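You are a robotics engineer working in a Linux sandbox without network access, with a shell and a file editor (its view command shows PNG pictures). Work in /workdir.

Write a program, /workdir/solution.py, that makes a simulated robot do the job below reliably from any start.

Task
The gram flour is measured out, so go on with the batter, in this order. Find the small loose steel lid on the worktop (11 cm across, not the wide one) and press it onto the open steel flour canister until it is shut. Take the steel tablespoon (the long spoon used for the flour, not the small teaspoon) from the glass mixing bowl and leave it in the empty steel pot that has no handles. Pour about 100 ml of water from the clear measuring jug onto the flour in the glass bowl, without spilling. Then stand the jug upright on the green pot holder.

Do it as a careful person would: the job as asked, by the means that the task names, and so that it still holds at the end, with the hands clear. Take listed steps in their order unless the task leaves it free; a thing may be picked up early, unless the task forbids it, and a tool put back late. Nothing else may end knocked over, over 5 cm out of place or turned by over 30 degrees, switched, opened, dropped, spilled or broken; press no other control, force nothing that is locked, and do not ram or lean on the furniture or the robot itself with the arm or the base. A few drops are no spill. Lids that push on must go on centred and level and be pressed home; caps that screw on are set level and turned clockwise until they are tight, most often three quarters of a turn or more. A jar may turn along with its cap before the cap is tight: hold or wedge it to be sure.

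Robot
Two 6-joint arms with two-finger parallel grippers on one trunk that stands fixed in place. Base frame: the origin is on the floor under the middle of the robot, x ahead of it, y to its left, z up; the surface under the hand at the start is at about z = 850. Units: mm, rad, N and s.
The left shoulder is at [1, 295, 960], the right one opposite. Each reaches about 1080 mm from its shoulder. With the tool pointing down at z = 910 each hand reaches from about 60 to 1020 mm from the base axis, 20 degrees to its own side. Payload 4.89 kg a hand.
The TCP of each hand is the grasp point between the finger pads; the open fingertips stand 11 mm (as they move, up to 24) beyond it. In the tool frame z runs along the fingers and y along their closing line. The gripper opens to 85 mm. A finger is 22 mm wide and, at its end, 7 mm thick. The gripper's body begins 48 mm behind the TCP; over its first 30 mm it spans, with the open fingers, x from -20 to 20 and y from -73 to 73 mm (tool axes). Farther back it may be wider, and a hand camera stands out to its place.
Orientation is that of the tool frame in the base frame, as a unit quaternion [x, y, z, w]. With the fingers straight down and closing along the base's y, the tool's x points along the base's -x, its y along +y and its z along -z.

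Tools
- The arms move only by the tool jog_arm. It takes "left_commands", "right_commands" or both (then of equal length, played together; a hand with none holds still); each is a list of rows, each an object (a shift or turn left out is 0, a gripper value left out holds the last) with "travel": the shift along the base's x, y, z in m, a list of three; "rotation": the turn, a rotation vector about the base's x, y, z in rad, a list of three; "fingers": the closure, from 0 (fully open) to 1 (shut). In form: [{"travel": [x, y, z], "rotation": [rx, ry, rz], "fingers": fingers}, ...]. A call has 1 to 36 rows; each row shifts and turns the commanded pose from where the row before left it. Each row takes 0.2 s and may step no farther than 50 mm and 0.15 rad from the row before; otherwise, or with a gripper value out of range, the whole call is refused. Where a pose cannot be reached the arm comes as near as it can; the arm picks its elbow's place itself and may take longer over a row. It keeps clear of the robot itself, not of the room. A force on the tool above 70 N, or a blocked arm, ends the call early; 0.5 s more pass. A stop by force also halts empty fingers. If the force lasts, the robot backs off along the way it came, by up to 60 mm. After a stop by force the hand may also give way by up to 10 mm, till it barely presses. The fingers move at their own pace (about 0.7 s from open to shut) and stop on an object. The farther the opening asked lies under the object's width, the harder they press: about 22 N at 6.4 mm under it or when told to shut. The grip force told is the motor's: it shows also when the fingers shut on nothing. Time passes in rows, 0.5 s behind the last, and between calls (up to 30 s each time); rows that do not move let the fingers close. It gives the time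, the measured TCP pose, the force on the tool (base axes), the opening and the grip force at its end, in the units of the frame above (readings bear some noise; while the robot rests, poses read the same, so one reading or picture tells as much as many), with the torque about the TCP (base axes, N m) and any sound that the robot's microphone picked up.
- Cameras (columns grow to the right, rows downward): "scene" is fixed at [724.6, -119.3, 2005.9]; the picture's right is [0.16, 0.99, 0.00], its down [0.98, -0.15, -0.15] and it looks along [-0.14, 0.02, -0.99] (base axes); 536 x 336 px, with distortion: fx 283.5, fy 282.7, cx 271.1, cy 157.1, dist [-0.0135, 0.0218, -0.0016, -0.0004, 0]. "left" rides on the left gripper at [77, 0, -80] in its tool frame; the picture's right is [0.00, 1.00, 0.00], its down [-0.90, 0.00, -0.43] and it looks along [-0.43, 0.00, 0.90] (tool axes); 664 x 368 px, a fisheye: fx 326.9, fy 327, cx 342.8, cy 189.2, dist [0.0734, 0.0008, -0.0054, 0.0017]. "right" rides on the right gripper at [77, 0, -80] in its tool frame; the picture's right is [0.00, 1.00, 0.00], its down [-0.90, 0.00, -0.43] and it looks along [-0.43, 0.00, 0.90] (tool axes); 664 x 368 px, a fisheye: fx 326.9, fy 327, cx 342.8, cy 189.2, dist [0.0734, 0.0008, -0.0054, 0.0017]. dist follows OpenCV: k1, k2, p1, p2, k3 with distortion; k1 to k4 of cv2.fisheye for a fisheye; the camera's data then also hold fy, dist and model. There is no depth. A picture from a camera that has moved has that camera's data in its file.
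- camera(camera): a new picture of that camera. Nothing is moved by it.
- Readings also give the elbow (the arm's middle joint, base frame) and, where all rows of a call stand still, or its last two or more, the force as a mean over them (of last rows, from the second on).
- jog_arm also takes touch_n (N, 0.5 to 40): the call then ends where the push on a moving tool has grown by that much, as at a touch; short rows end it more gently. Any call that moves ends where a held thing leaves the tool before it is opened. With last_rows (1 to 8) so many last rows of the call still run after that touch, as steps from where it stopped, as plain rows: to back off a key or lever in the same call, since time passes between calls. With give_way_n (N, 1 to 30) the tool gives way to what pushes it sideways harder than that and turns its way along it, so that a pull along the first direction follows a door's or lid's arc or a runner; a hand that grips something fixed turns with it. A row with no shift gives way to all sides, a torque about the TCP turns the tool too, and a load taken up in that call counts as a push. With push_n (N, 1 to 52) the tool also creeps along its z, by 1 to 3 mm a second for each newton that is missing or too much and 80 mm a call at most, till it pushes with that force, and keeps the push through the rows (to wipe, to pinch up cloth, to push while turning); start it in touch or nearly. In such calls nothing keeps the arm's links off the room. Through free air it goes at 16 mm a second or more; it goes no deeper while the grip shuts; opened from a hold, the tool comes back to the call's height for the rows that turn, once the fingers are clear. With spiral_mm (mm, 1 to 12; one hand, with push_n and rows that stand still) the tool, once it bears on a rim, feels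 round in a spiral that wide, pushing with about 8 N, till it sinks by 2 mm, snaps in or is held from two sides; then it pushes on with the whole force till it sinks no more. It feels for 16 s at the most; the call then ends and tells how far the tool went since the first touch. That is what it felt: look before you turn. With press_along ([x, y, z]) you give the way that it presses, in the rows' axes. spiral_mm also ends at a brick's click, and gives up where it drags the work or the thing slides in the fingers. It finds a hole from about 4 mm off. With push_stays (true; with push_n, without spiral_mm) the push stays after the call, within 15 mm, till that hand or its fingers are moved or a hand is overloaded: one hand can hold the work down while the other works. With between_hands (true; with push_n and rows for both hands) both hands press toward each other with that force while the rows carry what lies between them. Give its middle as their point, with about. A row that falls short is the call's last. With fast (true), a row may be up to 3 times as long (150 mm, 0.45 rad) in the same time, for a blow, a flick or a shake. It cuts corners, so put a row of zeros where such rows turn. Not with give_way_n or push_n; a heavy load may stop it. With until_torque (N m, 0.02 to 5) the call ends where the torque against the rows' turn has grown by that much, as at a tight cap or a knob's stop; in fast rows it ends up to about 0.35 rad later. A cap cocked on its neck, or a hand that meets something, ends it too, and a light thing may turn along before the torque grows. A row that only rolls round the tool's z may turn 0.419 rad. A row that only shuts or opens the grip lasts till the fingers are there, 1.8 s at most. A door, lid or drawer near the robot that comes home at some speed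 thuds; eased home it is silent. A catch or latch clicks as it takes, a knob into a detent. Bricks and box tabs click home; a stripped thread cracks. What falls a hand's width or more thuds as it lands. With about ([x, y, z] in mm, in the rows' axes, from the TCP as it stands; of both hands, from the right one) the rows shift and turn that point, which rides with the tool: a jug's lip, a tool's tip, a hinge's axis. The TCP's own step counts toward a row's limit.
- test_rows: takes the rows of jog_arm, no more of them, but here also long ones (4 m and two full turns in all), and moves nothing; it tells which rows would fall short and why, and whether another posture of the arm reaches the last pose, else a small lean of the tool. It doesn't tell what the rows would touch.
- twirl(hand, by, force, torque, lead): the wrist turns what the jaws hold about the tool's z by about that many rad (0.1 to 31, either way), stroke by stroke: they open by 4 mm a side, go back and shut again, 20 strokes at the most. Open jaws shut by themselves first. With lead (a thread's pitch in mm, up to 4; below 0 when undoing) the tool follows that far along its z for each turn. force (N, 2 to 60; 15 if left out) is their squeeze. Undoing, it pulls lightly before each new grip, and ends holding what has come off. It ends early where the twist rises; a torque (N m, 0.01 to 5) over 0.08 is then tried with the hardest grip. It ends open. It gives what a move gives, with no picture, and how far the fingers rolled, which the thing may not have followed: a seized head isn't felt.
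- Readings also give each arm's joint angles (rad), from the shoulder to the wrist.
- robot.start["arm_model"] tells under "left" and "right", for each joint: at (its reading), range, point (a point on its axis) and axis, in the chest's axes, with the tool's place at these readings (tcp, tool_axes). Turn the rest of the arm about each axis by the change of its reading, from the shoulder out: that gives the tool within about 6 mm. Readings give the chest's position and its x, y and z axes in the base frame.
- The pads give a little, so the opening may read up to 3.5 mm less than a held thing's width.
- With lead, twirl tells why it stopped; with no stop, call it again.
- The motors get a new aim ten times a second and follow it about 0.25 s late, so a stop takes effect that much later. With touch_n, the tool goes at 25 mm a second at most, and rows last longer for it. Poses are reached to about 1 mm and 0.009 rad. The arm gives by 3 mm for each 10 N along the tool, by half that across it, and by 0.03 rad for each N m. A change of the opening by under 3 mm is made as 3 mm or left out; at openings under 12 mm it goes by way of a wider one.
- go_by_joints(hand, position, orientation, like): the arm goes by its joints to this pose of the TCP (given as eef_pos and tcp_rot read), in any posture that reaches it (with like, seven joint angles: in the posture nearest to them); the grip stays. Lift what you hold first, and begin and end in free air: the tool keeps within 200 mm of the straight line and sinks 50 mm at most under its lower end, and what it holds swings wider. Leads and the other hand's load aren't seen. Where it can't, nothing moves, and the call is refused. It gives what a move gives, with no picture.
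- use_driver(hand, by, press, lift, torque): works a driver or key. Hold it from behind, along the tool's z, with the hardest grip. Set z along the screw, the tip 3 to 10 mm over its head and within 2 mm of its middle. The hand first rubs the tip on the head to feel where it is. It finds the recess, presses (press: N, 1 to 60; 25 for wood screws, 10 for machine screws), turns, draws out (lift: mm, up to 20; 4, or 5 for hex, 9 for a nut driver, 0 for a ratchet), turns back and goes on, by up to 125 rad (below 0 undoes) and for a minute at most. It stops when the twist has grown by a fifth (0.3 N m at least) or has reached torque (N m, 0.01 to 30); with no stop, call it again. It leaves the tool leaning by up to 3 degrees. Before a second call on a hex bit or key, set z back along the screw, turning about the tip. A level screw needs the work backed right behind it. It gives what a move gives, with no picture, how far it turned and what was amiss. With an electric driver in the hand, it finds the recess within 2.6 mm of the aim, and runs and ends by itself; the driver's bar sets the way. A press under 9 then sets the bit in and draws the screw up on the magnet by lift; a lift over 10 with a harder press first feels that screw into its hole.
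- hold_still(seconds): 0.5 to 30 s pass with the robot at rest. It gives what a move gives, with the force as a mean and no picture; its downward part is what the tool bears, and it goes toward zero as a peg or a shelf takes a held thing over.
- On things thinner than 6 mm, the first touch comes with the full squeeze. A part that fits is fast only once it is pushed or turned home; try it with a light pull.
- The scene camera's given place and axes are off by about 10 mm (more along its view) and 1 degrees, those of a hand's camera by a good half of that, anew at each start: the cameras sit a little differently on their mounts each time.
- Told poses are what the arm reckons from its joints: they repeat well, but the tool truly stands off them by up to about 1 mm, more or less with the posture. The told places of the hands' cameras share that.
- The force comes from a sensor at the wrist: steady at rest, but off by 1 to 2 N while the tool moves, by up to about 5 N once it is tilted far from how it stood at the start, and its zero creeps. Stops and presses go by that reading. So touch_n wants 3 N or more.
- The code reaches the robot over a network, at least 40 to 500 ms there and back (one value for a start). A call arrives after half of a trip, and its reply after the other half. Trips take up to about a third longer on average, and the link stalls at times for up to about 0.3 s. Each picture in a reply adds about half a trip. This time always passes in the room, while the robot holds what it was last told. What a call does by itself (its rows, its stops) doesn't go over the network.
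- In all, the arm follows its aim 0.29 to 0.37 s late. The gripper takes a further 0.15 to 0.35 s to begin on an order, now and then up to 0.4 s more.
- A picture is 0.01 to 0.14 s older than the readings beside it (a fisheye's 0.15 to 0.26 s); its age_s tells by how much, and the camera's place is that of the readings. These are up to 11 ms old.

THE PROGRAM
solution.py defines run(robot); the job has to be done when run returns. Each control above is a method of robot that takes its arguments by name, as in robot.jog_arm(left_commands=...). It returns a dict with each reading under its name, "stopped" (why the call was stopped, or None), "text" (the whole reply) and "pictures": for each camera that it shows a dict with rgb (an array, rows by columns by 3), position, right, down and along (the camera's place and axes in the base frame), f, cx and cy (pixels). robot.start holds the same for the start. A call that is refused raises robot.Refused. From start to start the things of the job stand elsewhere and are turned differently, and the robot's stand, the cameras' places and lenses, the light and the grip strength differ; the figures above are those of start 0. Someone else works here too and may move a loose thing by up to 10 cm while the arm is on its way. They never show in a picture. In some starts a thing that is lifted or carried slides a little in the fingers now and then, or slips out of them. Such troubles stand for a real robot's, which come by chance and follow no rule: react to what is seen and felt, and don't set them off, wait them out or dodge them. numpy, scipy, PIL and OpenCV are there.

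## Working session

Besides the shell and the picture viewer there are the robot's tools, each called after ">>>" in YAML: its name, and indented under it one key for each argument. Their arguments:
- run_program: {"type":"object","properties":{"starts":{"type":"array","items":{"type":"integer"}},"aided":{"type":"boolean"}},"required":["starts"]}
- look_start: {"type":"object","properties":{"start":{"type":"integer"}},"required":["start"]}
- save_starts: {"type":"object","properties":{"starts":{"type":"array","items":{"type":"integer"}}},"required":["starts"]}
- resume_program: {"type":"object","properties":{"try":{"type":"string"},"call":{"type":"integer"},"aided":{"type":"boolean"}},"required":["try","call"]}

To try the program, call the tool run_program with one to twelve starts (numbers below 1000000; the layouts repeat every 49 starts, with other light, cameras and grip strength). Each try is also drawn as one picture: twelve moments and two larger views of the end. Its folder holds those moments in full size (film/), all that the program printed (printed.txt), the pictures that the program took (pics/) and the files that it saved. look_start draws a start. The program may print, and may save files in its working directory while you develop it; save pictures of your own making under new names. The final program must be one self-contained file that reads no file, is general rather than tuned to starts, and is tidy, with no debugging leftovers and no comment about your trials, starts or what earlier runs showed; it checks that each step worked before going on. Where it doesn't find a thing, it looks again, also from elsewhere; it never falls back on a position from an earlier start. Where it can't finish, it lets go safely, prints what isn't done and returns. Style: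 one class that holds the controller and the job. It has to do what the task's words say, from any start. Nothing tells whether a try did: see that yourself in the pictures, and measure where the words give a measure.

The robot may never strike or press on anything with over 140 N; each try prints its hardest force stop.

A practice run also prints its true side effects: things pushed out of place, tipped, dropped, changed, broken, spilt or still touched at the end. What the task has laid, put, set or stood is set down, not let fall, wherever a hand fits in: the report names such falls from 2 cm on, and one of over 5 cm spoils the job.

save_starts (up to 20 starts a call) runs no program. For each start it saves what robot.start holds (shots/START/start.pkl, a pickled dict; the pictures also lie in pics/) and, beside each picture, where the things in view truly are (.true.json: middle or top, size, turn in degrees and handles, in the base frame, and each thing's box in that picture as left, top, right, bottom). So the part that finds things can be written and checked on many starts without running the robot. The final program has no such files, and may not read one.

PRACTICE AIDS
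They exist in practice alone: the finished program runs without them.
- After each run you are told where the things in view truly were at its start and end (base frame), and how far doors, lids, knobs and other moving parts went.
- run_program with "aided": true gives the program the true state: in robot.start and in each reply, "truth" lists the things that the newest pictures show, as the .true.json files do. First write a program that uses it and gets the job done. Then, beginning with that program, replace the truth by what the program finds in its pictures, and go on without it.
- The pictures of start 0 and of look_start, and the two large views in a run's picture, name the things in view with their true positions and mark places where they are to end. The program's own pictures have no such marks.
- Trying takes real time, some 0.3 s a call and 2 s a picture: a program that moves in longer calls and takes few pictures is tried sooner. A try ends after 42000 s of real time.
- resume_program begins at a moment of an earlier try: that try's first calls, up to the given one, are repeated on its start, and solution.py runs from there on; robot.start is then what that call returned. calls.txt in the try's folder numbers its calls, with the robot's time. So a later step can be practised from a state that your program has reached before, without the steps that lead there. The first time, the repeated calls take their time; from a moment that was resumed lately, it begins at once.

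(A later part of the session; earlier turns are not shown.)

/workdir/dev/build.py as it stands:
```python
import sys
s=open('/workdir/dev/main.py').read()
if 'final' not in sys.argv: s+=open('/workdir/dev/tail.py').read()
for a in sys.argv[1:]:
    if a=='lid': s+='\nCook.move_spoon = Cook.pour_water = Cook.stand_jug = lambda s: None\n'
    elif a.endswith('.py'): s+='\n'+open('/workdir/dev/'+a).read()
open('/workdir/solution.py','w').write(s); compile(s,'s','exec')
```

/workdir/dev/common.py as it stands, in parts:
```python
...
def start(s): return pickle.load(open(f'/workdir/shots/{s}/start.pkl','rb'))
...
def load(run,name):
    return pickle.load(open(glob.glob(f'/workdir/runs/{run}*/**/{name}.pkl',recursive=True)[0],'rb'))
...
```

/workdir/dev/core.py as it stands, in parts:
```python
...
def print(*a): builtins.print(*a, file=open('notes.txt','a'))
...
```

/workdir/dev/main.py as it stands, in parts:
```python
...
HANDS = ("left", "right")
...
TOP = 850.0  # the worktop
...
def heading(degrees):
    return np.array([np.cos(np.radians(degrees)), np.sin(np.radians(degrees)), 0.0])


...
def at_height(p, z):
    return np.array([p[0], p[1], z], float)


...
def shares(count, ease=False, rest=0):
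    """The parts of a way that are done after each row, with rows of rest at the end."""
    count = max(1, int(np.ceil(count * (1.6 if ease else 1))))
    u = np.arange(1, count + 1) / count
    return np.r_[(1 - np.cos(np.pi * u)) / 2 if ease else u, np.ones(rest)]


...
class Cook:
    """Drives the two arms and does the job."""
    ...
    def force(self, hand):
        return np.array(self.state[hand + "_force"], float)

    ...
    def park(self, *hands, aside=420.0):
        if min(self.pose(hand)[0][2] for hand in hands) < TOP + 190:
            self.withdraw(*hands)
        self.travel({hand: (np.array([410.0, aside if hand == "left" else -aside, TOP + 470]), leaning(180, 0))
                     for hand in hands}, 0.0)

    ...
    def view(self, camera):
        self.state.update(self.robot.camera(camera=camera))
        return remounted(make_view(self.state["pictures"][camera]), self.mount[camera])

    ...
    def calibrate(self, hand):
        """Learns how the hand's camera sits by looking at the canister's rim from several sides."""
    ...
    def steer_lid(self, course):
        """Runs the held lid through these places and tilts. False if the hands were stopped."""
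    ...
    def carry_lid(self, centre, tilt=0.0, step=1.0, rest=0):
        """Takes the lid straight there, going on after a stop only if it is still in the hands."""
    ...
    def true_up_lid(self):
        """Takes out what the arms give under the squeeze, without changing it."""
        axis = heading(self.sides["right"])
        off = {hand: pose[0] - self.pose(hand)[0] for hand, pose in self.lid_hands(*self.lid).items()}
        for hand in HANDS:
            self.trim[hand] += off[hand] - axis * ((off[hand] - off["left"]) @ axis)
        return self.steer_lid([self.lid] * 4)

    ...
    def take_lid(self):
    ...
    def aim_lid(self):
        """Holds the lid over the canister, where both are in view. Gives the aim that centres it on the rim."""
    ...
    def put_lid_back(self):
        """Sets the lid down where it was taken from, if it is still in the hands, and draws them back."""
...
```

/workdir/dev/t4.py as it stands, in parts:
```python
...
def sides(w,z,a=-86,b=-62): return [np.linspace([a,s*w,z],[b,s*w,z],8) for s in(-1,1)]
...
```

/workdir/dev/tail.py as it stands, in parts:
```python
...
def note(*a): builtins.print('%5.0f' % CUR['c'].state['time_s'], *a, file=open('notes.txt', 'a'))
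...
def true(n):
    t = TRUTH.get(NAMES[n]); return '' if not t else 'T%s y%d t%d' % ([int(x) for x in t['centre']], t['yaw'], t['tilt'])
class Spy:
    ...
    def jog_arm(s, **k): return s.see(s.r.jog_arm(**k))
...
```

```bash
cd /workdir/dev
cat > x1.py <<'E'
def close_canister(self):
    rng = np.random.default_rng(int(self.state['right_eef_pos'][0] * 10))
    self.calibrate("right"); self.park("right"); self.calibrate("left")
    assert self.take_lid()
    axis, tilt = heading(self.sides["right"]), 4.5
    across = np.cross(Z, axis)
    self.carry_lid(at_height(self.lid[0], TOP + 145), step=15)
    for k in range(9):
        name, deep, d1, d2, wig = [('A', 1.0, 2.5, 3, 0), ('B', 2.5, 3, 2, 0), ('C', 1.0, 2.5, 5, 0.7)][k % 3]
        rim = self.aim_lid()
        if rim is None: note('AIM NONE'); break
        err = rng.normal(size=3) * [1, 1, 0.5]
        rim = rim + err[0] * axis + err[1] * across + (err[2] - deep) * Z
        drop = 52 * np.tan(np.radians(tilt)) + 1 - (deep - 1) * 0.5
        lev = [(rim + axis * (d1 + d2 * u) - Z * drop * u + across * wig * np.sin(4 * np.pi * u), tilt * max(0, 1 - 1.2 * u)) for u in shares(20, rest=3)]
        self.carry_lid(rim - 4 * axis + 15 * Z, step=12); self.carry_lid(rim - 4 * axis + 9 * Z, tilt, 2, 3); self.true_up_lid()
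        f0 = np.array([self.force(h)[2] for h in HANDS])
        self.carry_lid(rim - 4 * axis, tilt, rest=2)
        f1 = np.array([self.force(h)[2] for h in HANDS]) - f0
        self.carry_lid(rim + d1 * axis, tilt, 0.8, 3)
        f2 = np.array([self.force(h)[2] for h in HANDS]) - f0
        self.steer_lid(lev)
        f3 = np.array([self.force(h)[2] for h in HANDS]) - f0
        self.view('left')
        note('TRIAL', name, 'err', err, 'F', f1, f2, f3, true('lid'), true('canister'))
        self.carry_lid(self.lid[0] + drop * Z, tilt, 0.7); self.carry_lid(self.lid[0] + 12 * Z - axis, tilt, 1.5); self.carry_lid(self.lid[0] + 10 * Z, 0, 3)
    self.put_lid_back()
Cook.close_canister = close_canister
E
python3 build.py lid x1.py
```

```text
(no output)
```

>>> run_program:
  starts: [21,11,9,2,33,38]
  aided: true

```text
start 21: the program ran to its end; ended at 281 s after 142 calls; force stops 0; side effects: none; picture: runs/025_start21/film.png
truly, at the start (base frame, mm): gram flour canister middle [433.0, 92.0, 912.0], turned -149.0 degrees; steel tablespoon middle [868.0, -167.0, 905.0], turned -152.0 degrees; small steel pot middle [365.0, -103.0, 894.0], turned -123.0 degrees; measuring jug middle [690.0, -343.0, 922.0], turned -172.0 degrees; glass mixing bowl middle [902.0, -131.0, 890.0], turned -90.0 degrees; pot holder middle [368.0, -389.0, 856.0], turned -179.0 degrees; ladle middle [600.0, -100.0, 894.0], turned -86.0 degrees; chopped coriander bowl middle [705.0, -90.0, 868.0], turned -90.0 degrees; steel kadai pan middle [745.0, -640.0, 1036.0], turned -65.0 degrees; gram flour canister lid middle [440.0, 260.0, 859.0], turned -90.0 degrees; big burner knob middle [556.0, -640.0, 906.0], turned to 0.0 degrees (shut 0.0, open 170.0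); skimmer middle [931.0, -520.0, 1237.0], turned -175.0 degrees; big burner pan support middle [745.0, -640.0, 964.0], turned -90.0 degrees; pot cupboard drawer middle [570.0, -340.0, 726.0], slid to 0.0 (shut 0.0, open 575.0)
truly, at the end (base frame, mm): gram flour canister middle [450.0, 85.0, 912.0], turned -148.0 degrees; steel tablespoon middle [868.0, -167.0, 905.0], turned -152.0 degrees; small steel pot middle [365.0, -103.0, 894.0], turned -123.0 degrees; measuring jug middle [690.0, -343.0, 922.0], turned -172.0 degrees; glass mixing bowl middle [902.0, -131.0, 890.0], turned -90.0 degrees; pot holder middle [368.0, -389.0, 856.0], turned -179.0 degrees
truly, parts that move: big burner knob turns from 0 (shut) to 170 (open) degrees: 0 at the start, 0 to 0 on the way, 0 at the end; pot cupboard drawer slides from 0 (shut) to 575 (open) mm: 0 at the start, 0 to 0 on the way, 0 at the end; kitchen scale tare button slides from 0 (shut) to 2 (open) mm: -0 at the start, -0 to -0 on the way, -0 at the end

start 11: the program ran to its end; ended at 183 s after 83 calls; force stops 0; side effects: none; picture: runs/025_start11/film.png
truly, at the start (base frame, mm): gram flour canister middle [447.0, 227.0, 912.0], turned -88.0 degrees; steel tablespoon middle [918.0, -67.0, 905.0], turned -152.0 degrees; small steel pot middle [462.0, 27.0, 894.0], turned 17.0 degrees; measuring jug middle [848.0, -247.0, 922.0], turned -26.0 degrees; glass mixing bowl middle [952.0, -31.0, 890.0], turned -90.0 degrees; pot holder middle [431.0, -284.0, 856.0], turned 119.0 degrees; ladle middle [650.0, 0.0, 894.0], turned -86.0 degrees; gram flour canister lid middle [490.0, 360.0, 859.0], turned -90.0 degrees; chopped onion bowl middle [750.0, 200.0, 868.0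], turned -90.0 degrees; spice box lid middle [695.0, 410.0, 857.0], turned -90.0 degrees; chopped coriander bowl middle [755.0, 10.0, 868.0], turned -90.0 degrees; teaspoon middle [500.0, 550.0, 857.0], turned -90.0 degrees; chopped green chilli bowl middle [745.0, 105.0, 868.0], turned -90.0 degrees
truly, at the end (base frame, mm): gram flour canister middle [449.0, 221.0, 912.0], turned -89.0 degrees; steel tablespoon middle [918.0, -67.0, 905.0], turned -152.0 degrees; small steel pot middle [462.0, 27.0, 894.0], turned 17.0 degrees; measuring jug middle [848.0, -247.0, 922.0], turned -26.0 degrees; glass mixing bowl middle [952.0, -31.0, 890.0], turned -90.0 degrees; pot holder middle [431.0, -284.0, 856.0], turned 119.0 degrees
truly, parts that move: kitchen scale tare button slides from 0 (shut) to 2 (open) mm: -0 at the start, -0 to -0 on the way, -0 at the end

start 9: the program crashed; ended at 370 s after 204 calls; force stops 0; side effects: besan tin/cap is still touched; picture: runs/025_start9/film.png
truly, at the start (base frame, mm): gram flour canister middle [543.0, 161.0, 912.0], turned 148.0 degrees; steel tablespoon middle [968.0, -117.0, 905.0], turned -152.0 degrees; small steel pot middle [498.0, -53.0, 894.0], turned -37.0 degrees; measuring jug middle [855.0, -286.0, 922.0], turned 178.0 degrees; glass mixing bowl middle [1002.0, -81.0, 890.0], turned -90.0 degrees; pot holder middle [505.0, -359.0, 856.0], turned -177.0 degrees; gram flour canister lid middle [540.0, 310.0, 859.0], turned -90.0 degrees; ladle middle [700.0, -50.0, 894.0], turned -86.0 degrees; chopped onion bowl middle [800.0, 150.0, 868.0], turned -90.0 degrees; chopped green chilli bowl middle [795.0, 55.0, 868.0], turned -90.0 degrees; spice box lid middle [745.0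, 360.0, 857.0], turned -90.0 degrees; chopped coriander bowl middle [805.0, -40.0, 868.0], turned -90.0 degrees; teaspoon middle [550.0, 500.0, 857.0], turned -90.0 degrees
truly, at the end (base frame, mm): gram flour canister middle [504.0, 151.0, 912.0], turned 155.0 degrees; steel tablespoon middle [968.0, -117.0, 905.0], turned -152.0 degrees; small steel pot middle [498.0, -53.0, 894.0], turned -37.0 degrees; measuring jug middle [855.0, -286.0, 922.0], turned 178.0 degrees; glass mixing bowl middle [1002.0, -81.0, 890.0], turned -90.0 degrees; pot holder middle [505.0, -359.0, 856.0], turned -177.0 degrees; gram flour canister lid middle [522.0, 229.0, 1109.0], turned -95.0 degrees; spice box lid middle [745.0, 360.0, 857.0], turned -90.0 degrees; teaspoon middle [550.0, 500.0, 857.0], turned -90.0 degrees; chopped onion bowl middle [800.0, 150.0, 868.0], turned -90.0 degrees; chopped green chilli bowl middle [795.0, 55.0, 868.0], turned -90.0 degrees; kitchen scale tare button middle [682.0, 550.0, 869.0], slid to -0.0 (shut 0.0, open 2.0); cumin seed cup middle [903.0, 374.0, 868.0], turned -90.0 degrees; coriander powder cup middle [922.0, 313.0, 868.0], turned -90.0 degrees; chopped coriander bowl middle [805.0, -40.0, 868.0], turned -90.0 degrees
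truly, parts that move: kitchen scale tare button slides from 0 (shut) to 2 (open) mm: -0 at the start, -0 to -0 on the way, -0 at the end; top brown cabinet drawer slides from 0 (shut) to 575 (open) mm: 0 at the start, 0 to 0 on the way, 0 at the end
solution.py", line 751, in steer_lid
    stop = self.play({hand: [(pose[hand][0] + self.trim[hand], pose[hand][1]) for pose in poses] for hand in HANDS})
  File "solution.py", line 1149, in play
    r = _play(self, paths, *a, **k)
  File "solution.py", line 593, in play
    self.state.update(self.robot.jog_arm(**commands, **options))
                      ~~~~~~~~~~~~~~~~~~^^^^^^^^^^^^^^^^^^^^^^^
  File "solution.py", line 1135, in jog_arm
    def jog_arm(s, **k): return s.see(s.r.jog_arm(**k))
                                      ~~~~~~~~~~~^^^^^
    return self._answer()
           ~~~~~~~~~~~~^^
Refused: row 1 steps farther than a row can; nothing moved

During handling of the above exception, another exception occurred:

Traceback (most recent call last):
  File "solution.py", line 1170, in run
    try: c.work()
         ~~~~~~^^
  File "solution.py", line 561, in work
    self.let_go()
    ~~~~~~~~~~~^^
  File "solution.py", line 668, in let_go
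    self.put_lid_back()
    ~~~~~~~~~~~~~~~~~^^
  File "solution.py", line 891, in put_lid_back
    self.release_lid()
    ~~~~~~~~~~~~~~~~^^
  File "solution.py", line 874, in release_lid
    if not self.move(goals, step=3):
           ~~~~~~~~~^^^^^^^^^^^^^^^
  File "solution.py", line 605, in move
    return self.play({hand: straight(self.aim[hand], goal, parts) for hand, goal in goals.items()}, **options)
           ~~~~~~~~~^^^^^^^^^^^^^^^^^^^^^^^^^^^^^^^^^^^^^^^^^^^^^^^^^^^^^^^^^^^^^^^^^^^^^^^^^^^^^^^^^^^^^^^^^^
  File "solution.py", line 1149, in play
    r = _play(self, paths, *a, **k)
  File "solution.py", line 593, in play
    self.state.update(self.robot.jog_arm(**commands, **options))
                      ~~~~~~~~~~~~~~~~~~^^^^^^^^^^^^^^^^^^^^^^^
  File "solution.py", line 1135, in jog_arm
    def jog_arm(s, **k): return s.see(s.r.jog_arm(**k))
                                      ~~~~~~~~~~~^^^^^
Refused: row 1 steps farther than a row can; nothing moved

start 2: the program ran to its end; ended at 181 s after 84 calls; force stops 0; side effects: none; picture: runs/025_start2/film.png
truly, at the start (base frame, mm): gram flour canister middle [502.0, 66.0, 912.0], turned -92.0 degrees; steel tablespoon middle [918.0, -167.0, 905.0], turned -152.0 degrees; small steel pot middle [442.0, -174.0, 894.0], turned 176.0 degrees; measuring jug middle [765.0, -315.0, 922.0], turned -125.0 degrees; glass mixing bowl middle [952.0, -131.0, 890.0], turned -90.0 degrees; pot holder middle [464.0, -391.0, 856.0], turned -81.0 degrees; ladle middle [650.0, -100.0, 894.0], turned -86.0 degrees; gram flour canister lid middle [490.0, 260.0, 859.0], turned -90.0 degrees
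truly, at the end (base frame, mm): gram flour canister middle [504.0, 62.0, 912.0], turned -92.0 degrees; steel tablespoon middle [918.0, -167.0, 905.0], turned -152.0 degrees; small steel pot middle [442.0, -174.0, 894.0], turned 176.0 degrees; measuring jug middle [765.0, -315.0, 922.0], turned -125.0 degrees; glass mixing bowl middle [952.0, -131.0, 890.0], turned -90.0 degrees; pot holder middle [464.0, -391.0, 856.0], turned -81.0 degrees
truly, parts that move: kitchen scale tare button slides from 0 (shut) to 2 (open) mm: -0 at the start, -0 to -0 on the way, -0 at the end

start 33: the program ran to its end; ended at 229 s after 128 calls; force stops 0; side effects: none; picture: runs/025_start33/film.png
truly, at the start (base frame, mm): gram flour canister middle [433.0, 172.0, 912.0], turned -15.0 degrees; steel tablespoon middle [868.0, -67.0, 905.0], turned -152.0 degrees; small steel pot middle [405.0, -27.0, 894.0], turned 108.0 degrees; measuring jug middle [782.0, -250.0, 922.0], turned 178.0 degrees; glass mixing bowl middle [902.0, -31.0, 890.0], turned -90.0 degrees; pot holder middle [378.0, -263.0, 856.0], turned 12.0 degrees; ladle middle [600.0, 0.0, 894.0], turned -86.0 degrees; gram flour canister lid middle [440.0, 360.0, 859.0], turned -90.0 degrees; chopped onion bowl middle [700.0, 200.0, 868.0], turned -90.0 degrees; big burner knob middle [556.0, -540.0, 906.0], turned to 0.0 degrees (shut 0.0, open 170.0); spice box lid middle [645.0, 410.0, 857.0], turned -90.0 degrees; steel kadai pan middle [745.0, -540.0, 1036.0], turned -65.0 degrees; chopped green chilli bowl middle [695.0, 105.0, 868.0], turned -90.0 degrees; chopped coriander bowl middle [705.0, 10.0, 868.0], turned -90.0 degrees; big burner pan support middle [745.0, -540.0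, 964.0], turned -90.0 degrees
truly, at the end (base frame, mm): gram flour canister middle [449.0, 157.0, 912.0], turned -18.0 degrees; steel tablespoon middle [868.0, -67.0, 905.0], turned -152.0 degrees; small steel pot middle [405.0, -27.0, 894.0], turned 108.0 degrees; measuring jug middle [782.0, -250.0, 922.0], turned 178.0 degrees; glass mixing bowl middle [902.0, -31.0, 890.0], turned -90.0 degrees; pot holder middle [378.0, -263.0, 856.0], turned 12.0 degrees
truly, parts that move: big burner knob turns from 0 (shut) to 170 (open) degrees: 0 at the start, 0 to 0 on the way, 0 at the end; kitchen scale tare button slides from 0 (shut) to 2 (open) mm: -0 at the start, -0 to -0 on the way, -0 at the end

start 38: the program ran to its end; ended at 181 s after 96 calls; force stops 0; side effects: none; picture: runs/025_start38/film.png
truly, at the start (base frame, mm): gram flour canister middle [514.0, 163.0, 912.0], turned 79.0 degrees; steel tablespoon middle [918.0, -67.0, 905.0], turned -152.0 degrees; small steel pot middle [422.0, -20.0, 894.0], turned 87.0 degrees; measuring jug middle [765.0, -215.0, 922.0], turned -125.0 degrees; glass mixing bowl middle [952.0, -31.0, 890.0], turned -90.0 degrees; pot holder middle [421.0, -272.0, 856.0], turned 29.0 degrees; ladle middle [650.0, 0.0, 894.0], turned -86.0 degrees; steel kadai pan middle [795.0, -540.0, 1036.0], turned -65.0 degrees; big burner knob middle [606.0, -540.0, 906.0], turned to 0.0 degrees (shut 0.0, open 170.0); big burner pan support middle [795.0, -540.0, 964.0], turned -90.0 degrees; chopped coriander bowl middle [755.0, 10.0, 868.0], turned -90.0 degrees; skimmer middle [981.0, -420.0, 1237.0], turned -175.0 degrees; pot cupboard drawer middle [620.0, -240.0, 726.0], slid to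 0.0 (shut 0.0, open 575.0)
truly, at the end (base frame, mm): gram flour canister middle [508.0, 157.0, 912.0], turned 76.0 degrees; steel tablespoon middle [918.0, -67.0, 905.0], turned -152.0 degrees; small steel pot middle [422.0, -20.0, 894.0], turned 87.0 degrees; measuring jug middle [765.0, -215.0, 922.0], turned -125.0 degrees; glass mixing bowl middle [952.0, -31.0, 890.0], turned -90.0 degrees; pot holder middle [421.0, -272.0, 856.0], turned 29.0 degrees
truly, parts that move: big burner knob turns from 0 (shut) to 170 (open) degrees: 0 at the start, 0 to 0 on the way, 0 at the end; pot cupboard drawer slides from 0 (shut) to 575 (open) mm: 0 at the start, 0 to 0 on the way, 0 at the end; kitchen scale tare button slides from 0 (shut) to 2 (open) mm: -0 at the start, -0 to -0 on the way, -0 at the end
```

```bash
cd /workdir; for s in 21 11 9 2 33 38; do echo == $s; grep -E "TRIAL|AIM|STOP|SHORT|plan_lid|take_lid" runs/025_start$s/notes.txt | cut -c1-170; done
```

```text
== 21
   62   plan_lid_grip #16  = -22   
  100 > take_lid #22  = True T[441, 261, 868] y-90 t1  
  127 TRIAL A err [ 0.1  0.9 -0. ] F [-0.4  0.2] [ 0.  -0.2] [0.1 0. ] T[437, 90, 979] y-90 t1 T[437, 91, 913] y-147 t0
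  158 TRIAL B err [-0.5  1.2  0.5] F [0.7 3. ] [-1.   2.1] [4.2 7. ] T[439, 90, 982] y-90 t2 T[439, 90, 913] y-147 t1
  186 TRIAL C err [ 0.6 -1.   0.2] F [0.1 0.1] [ 0.2 -0.6] [ 1.5 -1.1] T[446, 87, 980] y-90 t2 T[446, 87, 913] y-146 t0
  218 TRIAL A err [-1.4  0.4 -0.2] F [-0.1  1.1] [-0.2 -0.1] [ 0.6 -0.2] T[448, 86, 980] y-90 t1 T[447, 86, 913] y-147 t0
  246 TRIAL B err [-0.6 -0.  -0.5] F [1. 2.] [-1.3  1.2] [ 3.  10.5] T[449, 86, 982] y-90 t5 T[449, 85, 913] y-148 t0
  256 AIM NONE
== 11
   72   plan_lid_grip #16  = -46   
   80 SHORT right 11 take_lid/travel [ 542.8  307.2 1065.5]
  114 > take_lid #22  = True T[492, 359, 868] y-90 t1  
  144 TRIAL A err [1.7 1.  0.4] F [3.1 0.7] [ 0.9 -0.8] [ 1.3 -1.5] T[451, 222, 980] y-90 t1 T[450, 223, 913] y-88 t0
  155 AIM NONE
  176 SHORT right 16 put_lid_back/release_lid/withdraw [ 563.   285.  1074.6]
== 9
   59   plan_lid_grip #16  = -162   
   93 > take_lid #22  = True T[538, 311, 868] y-91 t1  
  118 TRIAL A err [-1.3  0.4  0.2] F [ 0.9 -1.5] [ 0.2 -1.3] [ 2.5 -2. ] T[540, 159, 978] y-91 t2 T[541, 159, 913] y149 t0
  145 TRIAL B err [0.2 0.2 0.3] F [0.1 2.2] [-1.3  0.6] [0.6 0.1] T[534, 157, 979] y-91 t1 T[534, 157, 913] y151 t0
  174 TRIAL C err [-0.4 -0.3  1.1] F [ 0.2 -0.6] [ 0. -1.] [ 1.8 -1.9] T[529, 156, 979] y-91 t1 T[530, 156, 913] y152 t0
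  204 TRIAL A err [-0.9  0.7  0.7] F [-1.2  0.9] [-1.  0.] [ 1.  -0.7] T[525, 154, 979] y-92 t1 T[525, 155, 912] y154 t0
  233 TRIAL B err [ 1.2 -0.6  0.2] F [2.1 2.7] [-1.   0.6] [ 0.4 -0.3] T[521, 154, 979] y-92 t0 T[521, 154, 913] y153 t0
  263 TRIAL C err [-2.  -2.6 -0.5] F [1.2 2.7] [0.5 1.7] [6.2 9.7] T[518, 156, 983] y-92 t3 T[517, 155, 913] y152 t1
  293 TRIAL A err [-1.5 -0.1 -0.5] F [-0.4  0.8] [-0.5 -0.4] [ 1.3 -1.1] T[514, 154, 979] y-92 t2 T[515, 154, 913] y153 t0
  320 TRIAL B err [-0.7  1.1  0.5] F [-1.2  1.2] [-0.7  0.7] [ 0.4 -0.9] T[510, 152, 980] y-92 t2 T[511, 153, 912] y155 t0
  349 TRIAL C err [ 1.3 -0.4  0.6] F [0.  0.9] [-0.2  1. ] [ 2.5 -1.7] T[504, 151, 980] y-92 t2 T[505, 152, 912] y155 t0
  361 SHORT left 50 put_lid_back/carry_lid [ 581.9  327.5 1014.9]
  361 SHORT right 54 put_lid_back/carry_lid [ 498.4  301.7 1019.5]
== 2
   70   plan_lid_grip #16  = -50   
  113 > take_lid #22  = True T[492, 259, 867] y-89 t0  
  143 TRIAL A err [-0.8 -0.8  0.3] F [-0.1 -0.2] [ 0.4 -0.6] [ 1.  -1.6] T[504, 62, 979] y-89 t2 T[503, 62, 913] y-92 t0
  154 AIM NONE
== 33
   56   plan_lid_grip #16  = -44   
   88 > take_lid #22  = True T[441, 361, 867] y-90 t0  
  114 TRIAL A err [-1.   1.4 -0.7] F [2.2 1.6] [ 2.  -0.1] [6.2 8.7] T[435, 171, 983] y-90 t4 T[435, 170, 913] y-13 t1
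  140 TRIAL B err [-0.6  0.4 -0.1] F [-0.2  1. ] [-1.   0.7] [-0.6  0.2] T[438, 168, 980] y-90 t4 T[438, 167, 913] y-15 t0
  168 TRIAL C err [ 0.1  0.3 -0.4] F [0.2 0.3] [-0.4  0.2] [ 1.2 -0.6] T[443, 164, 980] y-90 t3 T[443, 163, 912] y-15 t0
  197 TRIAL A err [-0.1 -0.8 -0.4] F [-0.7  0.7] [-1.1  0.3] [ 0.8 -0.6] T[449, 158, 980] y-90 t3 T[448, 158, 912] y-18 t0
  206 AIM NONE
== 38
   61   plan_lid_grip #16  = -118   
   94 > take_lid #22  = True T[488, 360, 868] y-90 t0  
  121 TRIAL A err [-1.7 -1.1 -0.7] F [1.2 1.2] [ 0.6 -0.9] [3.1 6.2] T[511, 161, 982] y-91 t2 T[511, 161, 913] y78 t1
  149 TRIAL B err [-1.9  0.5  0.6] F [0.2 1.5] [-0.8  2. ] [0.1 0.2] T[509, 158, 980] y-91 t2 T[508, 158, 913] y76 t0
  159 AIM NONE
```

```bash
cd /workdir; tail -5 runs/025_start9/lid.txt | cut -c1-150; tail -4 runs/025_start9/calls.txt; for s in 11 2 38; do grep -B3 "AIM NONE" runs/025_start$s/notes.txt | grep fit_lid | cut -c1-120; done; ls runs/025_start9/film; python3 -c "
import pickle
s=pickle.load(open('/workdir/shots/0/start.pkl','rb'))
for j in s['arm_model']['right']['joints'] if 'joints' in s['arm_model']['right'] else s['arm_model']['right'].items(): print(j)
" | cut -c1-200
```

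```text
  352 carry_lid z969 t0.0 L [-49.5  -0.2  18. ] R [43.7 -0.4 23.6] F [-22.8  -6.5  -2. ] [24.3  7.7  1.3] w 86.5 86.5 g 0.7 0.9 
  354 carry_lid z975 t4.5 L [-50.5   0.5  24.1] R [42.8  0.  30. ] F [-21.7  -6.5  -3.1] [22.8  7.8  2.1] w 86.5 86.5 g 0.8 0.6 
  356 carry_lid z987 t4.5 L [-48.1   0.3  26.5] R [45.2 -0.2 24.5] F [-21.8  -7.2  -0.8] [22.6  7.8  0. ] w 86.5 86.5 g 1.6 1.3 
  358 carry_lid z997 t0.0 L [-47.9   0.2  19.5] R [45.4 -0.4 17.6] F [-21.8  -8.4  -0.9] [23.7  9.1  0. ] w 86.5 86.5 g 0.2 0.8 
  361 carry_lid z1000 t0.0 L [-106.6  -99.2   16.7] R [-13.3 -99.3  14.6] F [-19.1  -4.5  -0.1] [20.8  6.1 -0.8] w 86.5 86.5 g 0.7 0.7 
199 360.6 s jog_arm
200 360.9 s camera
201 361.1 s camera
202 369.6 s jog_arm
  155   fit_lid #27  = ([ 447.2  224.1 1077. ] [-0.2  1.1  0. ]) T[446, 226, 1085] y-90 t2  
  122   fit_lid #24  = ([ 502.7   63.5 1075.9] [-0.8  0.5  0. ]) T[502, 66, 1084] y-89 t1  
  154   fit_lid #27  = None T[501, 64, 1084] y-89 t3  
  131   fit_lid #27  = ([ 513.7  165.2 1077.8] [1.3 0.1 0. ]) T[515, 164, 1086] y-91 t2  
  159   fit_lid #30  = ([ 510.2  163.5 1078.5] [-0.3  1.4  0. ]) T[511, 162, 1087] y-91 t2  
00_0s.png
01_16s.png
02_44s.png
03_64s.png
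04_90s.png
05_109s.png
06_140s.png
07_166s.png
08_215s.png
09_257s.png
10_322s.png
11_370s.png
('at', [-0.12654, 0.02461, 0.0, 1.49889, 1.52472, 1.5701, -0.12619])
('range', [[-2.96706, 2.96706], [-1.65806, 1.95477], [0.0, 0.0], [0.03491, 2.86234], [-1.15192, 4.76475], [-2.96706, 2.96706], [-3.05433, 3.05433]])
('point', [[60.0, -420.0, 0.0], [77.4, -283.1, 0.0], [77.4, -283.1, 0.0], [71.3, -414.4, 424.9], [459.7, -463.8, 443.4], [475.7, -337.8, 443.4], [575.1, -350.4, 343.5]])
('axis', [[0.0, 0.0, 1.0], [0.1263, 0.992, 0.0], [0.0, 0.0, 0.0], [0.1263, 0.992, 0.0], [-0.1263, -0.992, 0.0], [-0.992, 0.1263, -0.0012], [0.0013, 0.0005, -1.0]])
('slides', [False, False, False, False, False, False, False])
('tcp', [575.3, -350.4, 201.5])
('tool_axes', [[-1.0, 0.0005, -0.0013], [0.0005, 1.0, 0.0005], [0.0013, 0.0005, -1.0]])
```

View /workdir/runs/025_start9/film.png

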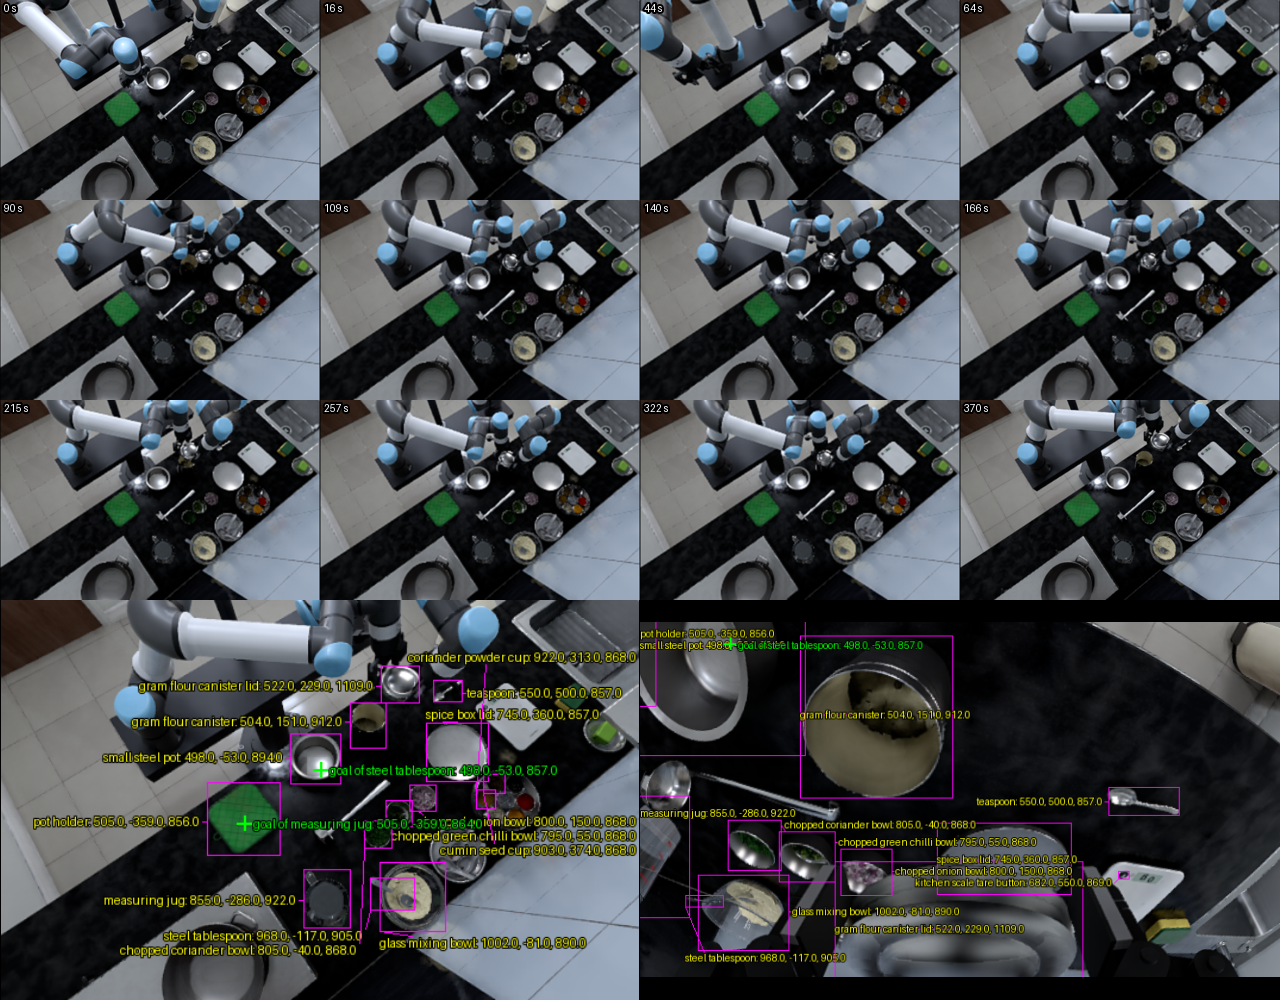

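```bash
cd /workdir; sed -n 195,202p runs/025_start9/calls.txt; cat > solution.py <<'E'
import numpy as np
def run(robot):
    s=robot.start
    print(s['left_eef_pos'],s['right_eef_pos'])
    rows=[{"travel":[0.035/14,0.159/14,0]}]*14
    r=robot.test_rows(left_commands=rows,right_commands=rows); print(r['text'][:1500])
    r=robot.jog_arm(left_commands=rows,right_commands=rows); print(r['stopped']); print(r['text'][:1800])
E
```

```text
195 356.1 s jog_arm
196 356.2 s camera
197 356.4 s camera
198 357.8 s jog_arm
199 360.6 s jog_arm
200 360.9 s camera
201 361.1 s camera
202 369.6 s jog_arm
```

>>> resume_program:
  try: "025_start9"
  call: 198

```text
start 9: the program ran to its end; ended at 361 s after 2 calls; force stops 0; side effects: besan tin/cap is still touched; picture: runs/026_start9/film.png
truly, at the start (base frame, mm): gram flour canister middle [543.0, 161.0, 912.0], turned 148.0 degrees; steel tablespoon middle [968.0, -117.0, 905.0], turned -152.0 degrees; small steel pot middle [498.0, -53.0, 894.0], turned -37.0 degrees; measuring jug middle [855.0, -286.0, 922.0], turned 178.0 degrees; glass mixing bowl middle [1002.0, -81.0, 890.0], turned -90.0 degrees; pot holder middle [505.0, -359.0, 856.0], turned -177.0 degrees; gram flour canister lid middle [540.0, 310.0, 859.0], turned -90.0 degrees; ladle middle [700.0, -50.0, 894.0], turned -86.0 degrees; chopped onion bowl middle [800.0, 150.0, 868.0], turned -90.0 degrees; chopped green chilli bowl middle [795.0, 55.0, 868.0], turned -90.0 degrees; spice box lid middle [745.0, 360.0, 857.0], turned -90.0 degrees; chopped coriander bowl middle [805.0, -40.0, 868.0], turned -90.0 degrees; teaspoon middle [550.0, 500.0, 857.0], turned -90.0 degrees
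truly, at the end (base frame, mm): gram flour canister middle [504.0, 151.0, 912.0], turned 155.0 degrees; steel tablespoon middle [968.0, -117.0, 905.0], turned -152.0 degrees; small steel pot middle [498.0, -53.0, 894.0], turned -37.0 degrees; measuring jug middle [855.0, -286.0, 922.0], turned 178.0 degrees; glass mixing bowl middle [1002.0, -81.0, 890.0], turned -90.0 degrees; pot holder middle [505.0, -359.0, 856.0], turned -177.0 degrees; gram flour canister lid middle [529.0, 264.0, 1010.0], turned -92.0 degrees; spice box lid middle [745.0, 360.0, 857.0], turned -90.0 degrees; teaspoon middle [550.0, 500.0, 857.0], turned -90.0 degrees; chopped onion bowl middle [800.0, 150.0, 868.0], turned -90.0 degrees; kitchen scale tare button middle [682.0, 550.0, 869.0], slid to -0.0 (shut 0.0, open 2.0); chopped green chilli bowl middle [795.0, 55.0, 868.0], turned -90.0 degrees; cumin seed cup middle [903.0, 374.0, 868.0], turned -90.0 degrees; coriander powder cup middle [922.0, 313.0, 868.0], turned -90.0 degrees; kitchen scale middle [765.0, 610.0, 859.0], turned -87.0 degrees; chopped coriander bowl middle [805.0, -40.0, 868.0], turned -90.0 degrees
truly, parts that move: kitchen scale tare button slides from 0 (shut) to 2 (open) mm: -0 at the start, -0 to -0 on the way, -0 at the end
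[548.4, 165.5, 1016.0] [459.3, 137.2, 1014.1]
right hand would fall short: row 10 (row 10: the arm would meet the other arm; short by 3.0 mm and 0.0 rad; no clear posture reaches the last pose from here; it does with the tool turned by [0.087, -0.244, 0.0] rad about the base axes)
None
time_s: 360.7
left_eef_pos: [572.8, 278.5, 1016.3]
left_tcp_rot: [0.983, 0.154, -0.099, 0.02]
left_force: [16.5, 9.3, -0.1]
left_wrist_torque: [0.35, -0.19, -0.21]
left_gripper_width: 86.5
left_grip_force: 0.6
left_joint angles: [-0.016, 0.19, 0.0, 1.651, 1.649, 1.504, -2.854]
left_elbow: [141.0, 414.0, 1377.0]
right_eef_pos: [483.9, 249.2, 1014.1]
right_tcp_rot: [-0.156, 0.981, 0.013, 0.112]
right_force: [-17.5, -11.7, 0.1]
right_wrist_torque: [-0.01, 0.11, -0.19]
right_gripper_width: 86.5
right_grip_force: 1.1
right_joint angles: [0.874, 0.648, 0.0, 1.096, 1.932, 1.698, 0.55]
right_elbow: [219.0, -219.0, 1298.9]
right hand out of reach, approached as far as the arm can: row 10 (row 10: the arm would meet the other arm; short by 3.0 mm and 0.0 rad)
left joints allow a turn about the tool's z of: [0.175, -5.76]
right joints allow a turn about the tool's z of: [2.443, -3.491]
chest position: [0.0, 0.2, 960.0]
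chest axes: [[1.0, 0.0, 0.0], [0.0, 1.0, 0.0001], [0.0, -0.0001, 1.0]]
```

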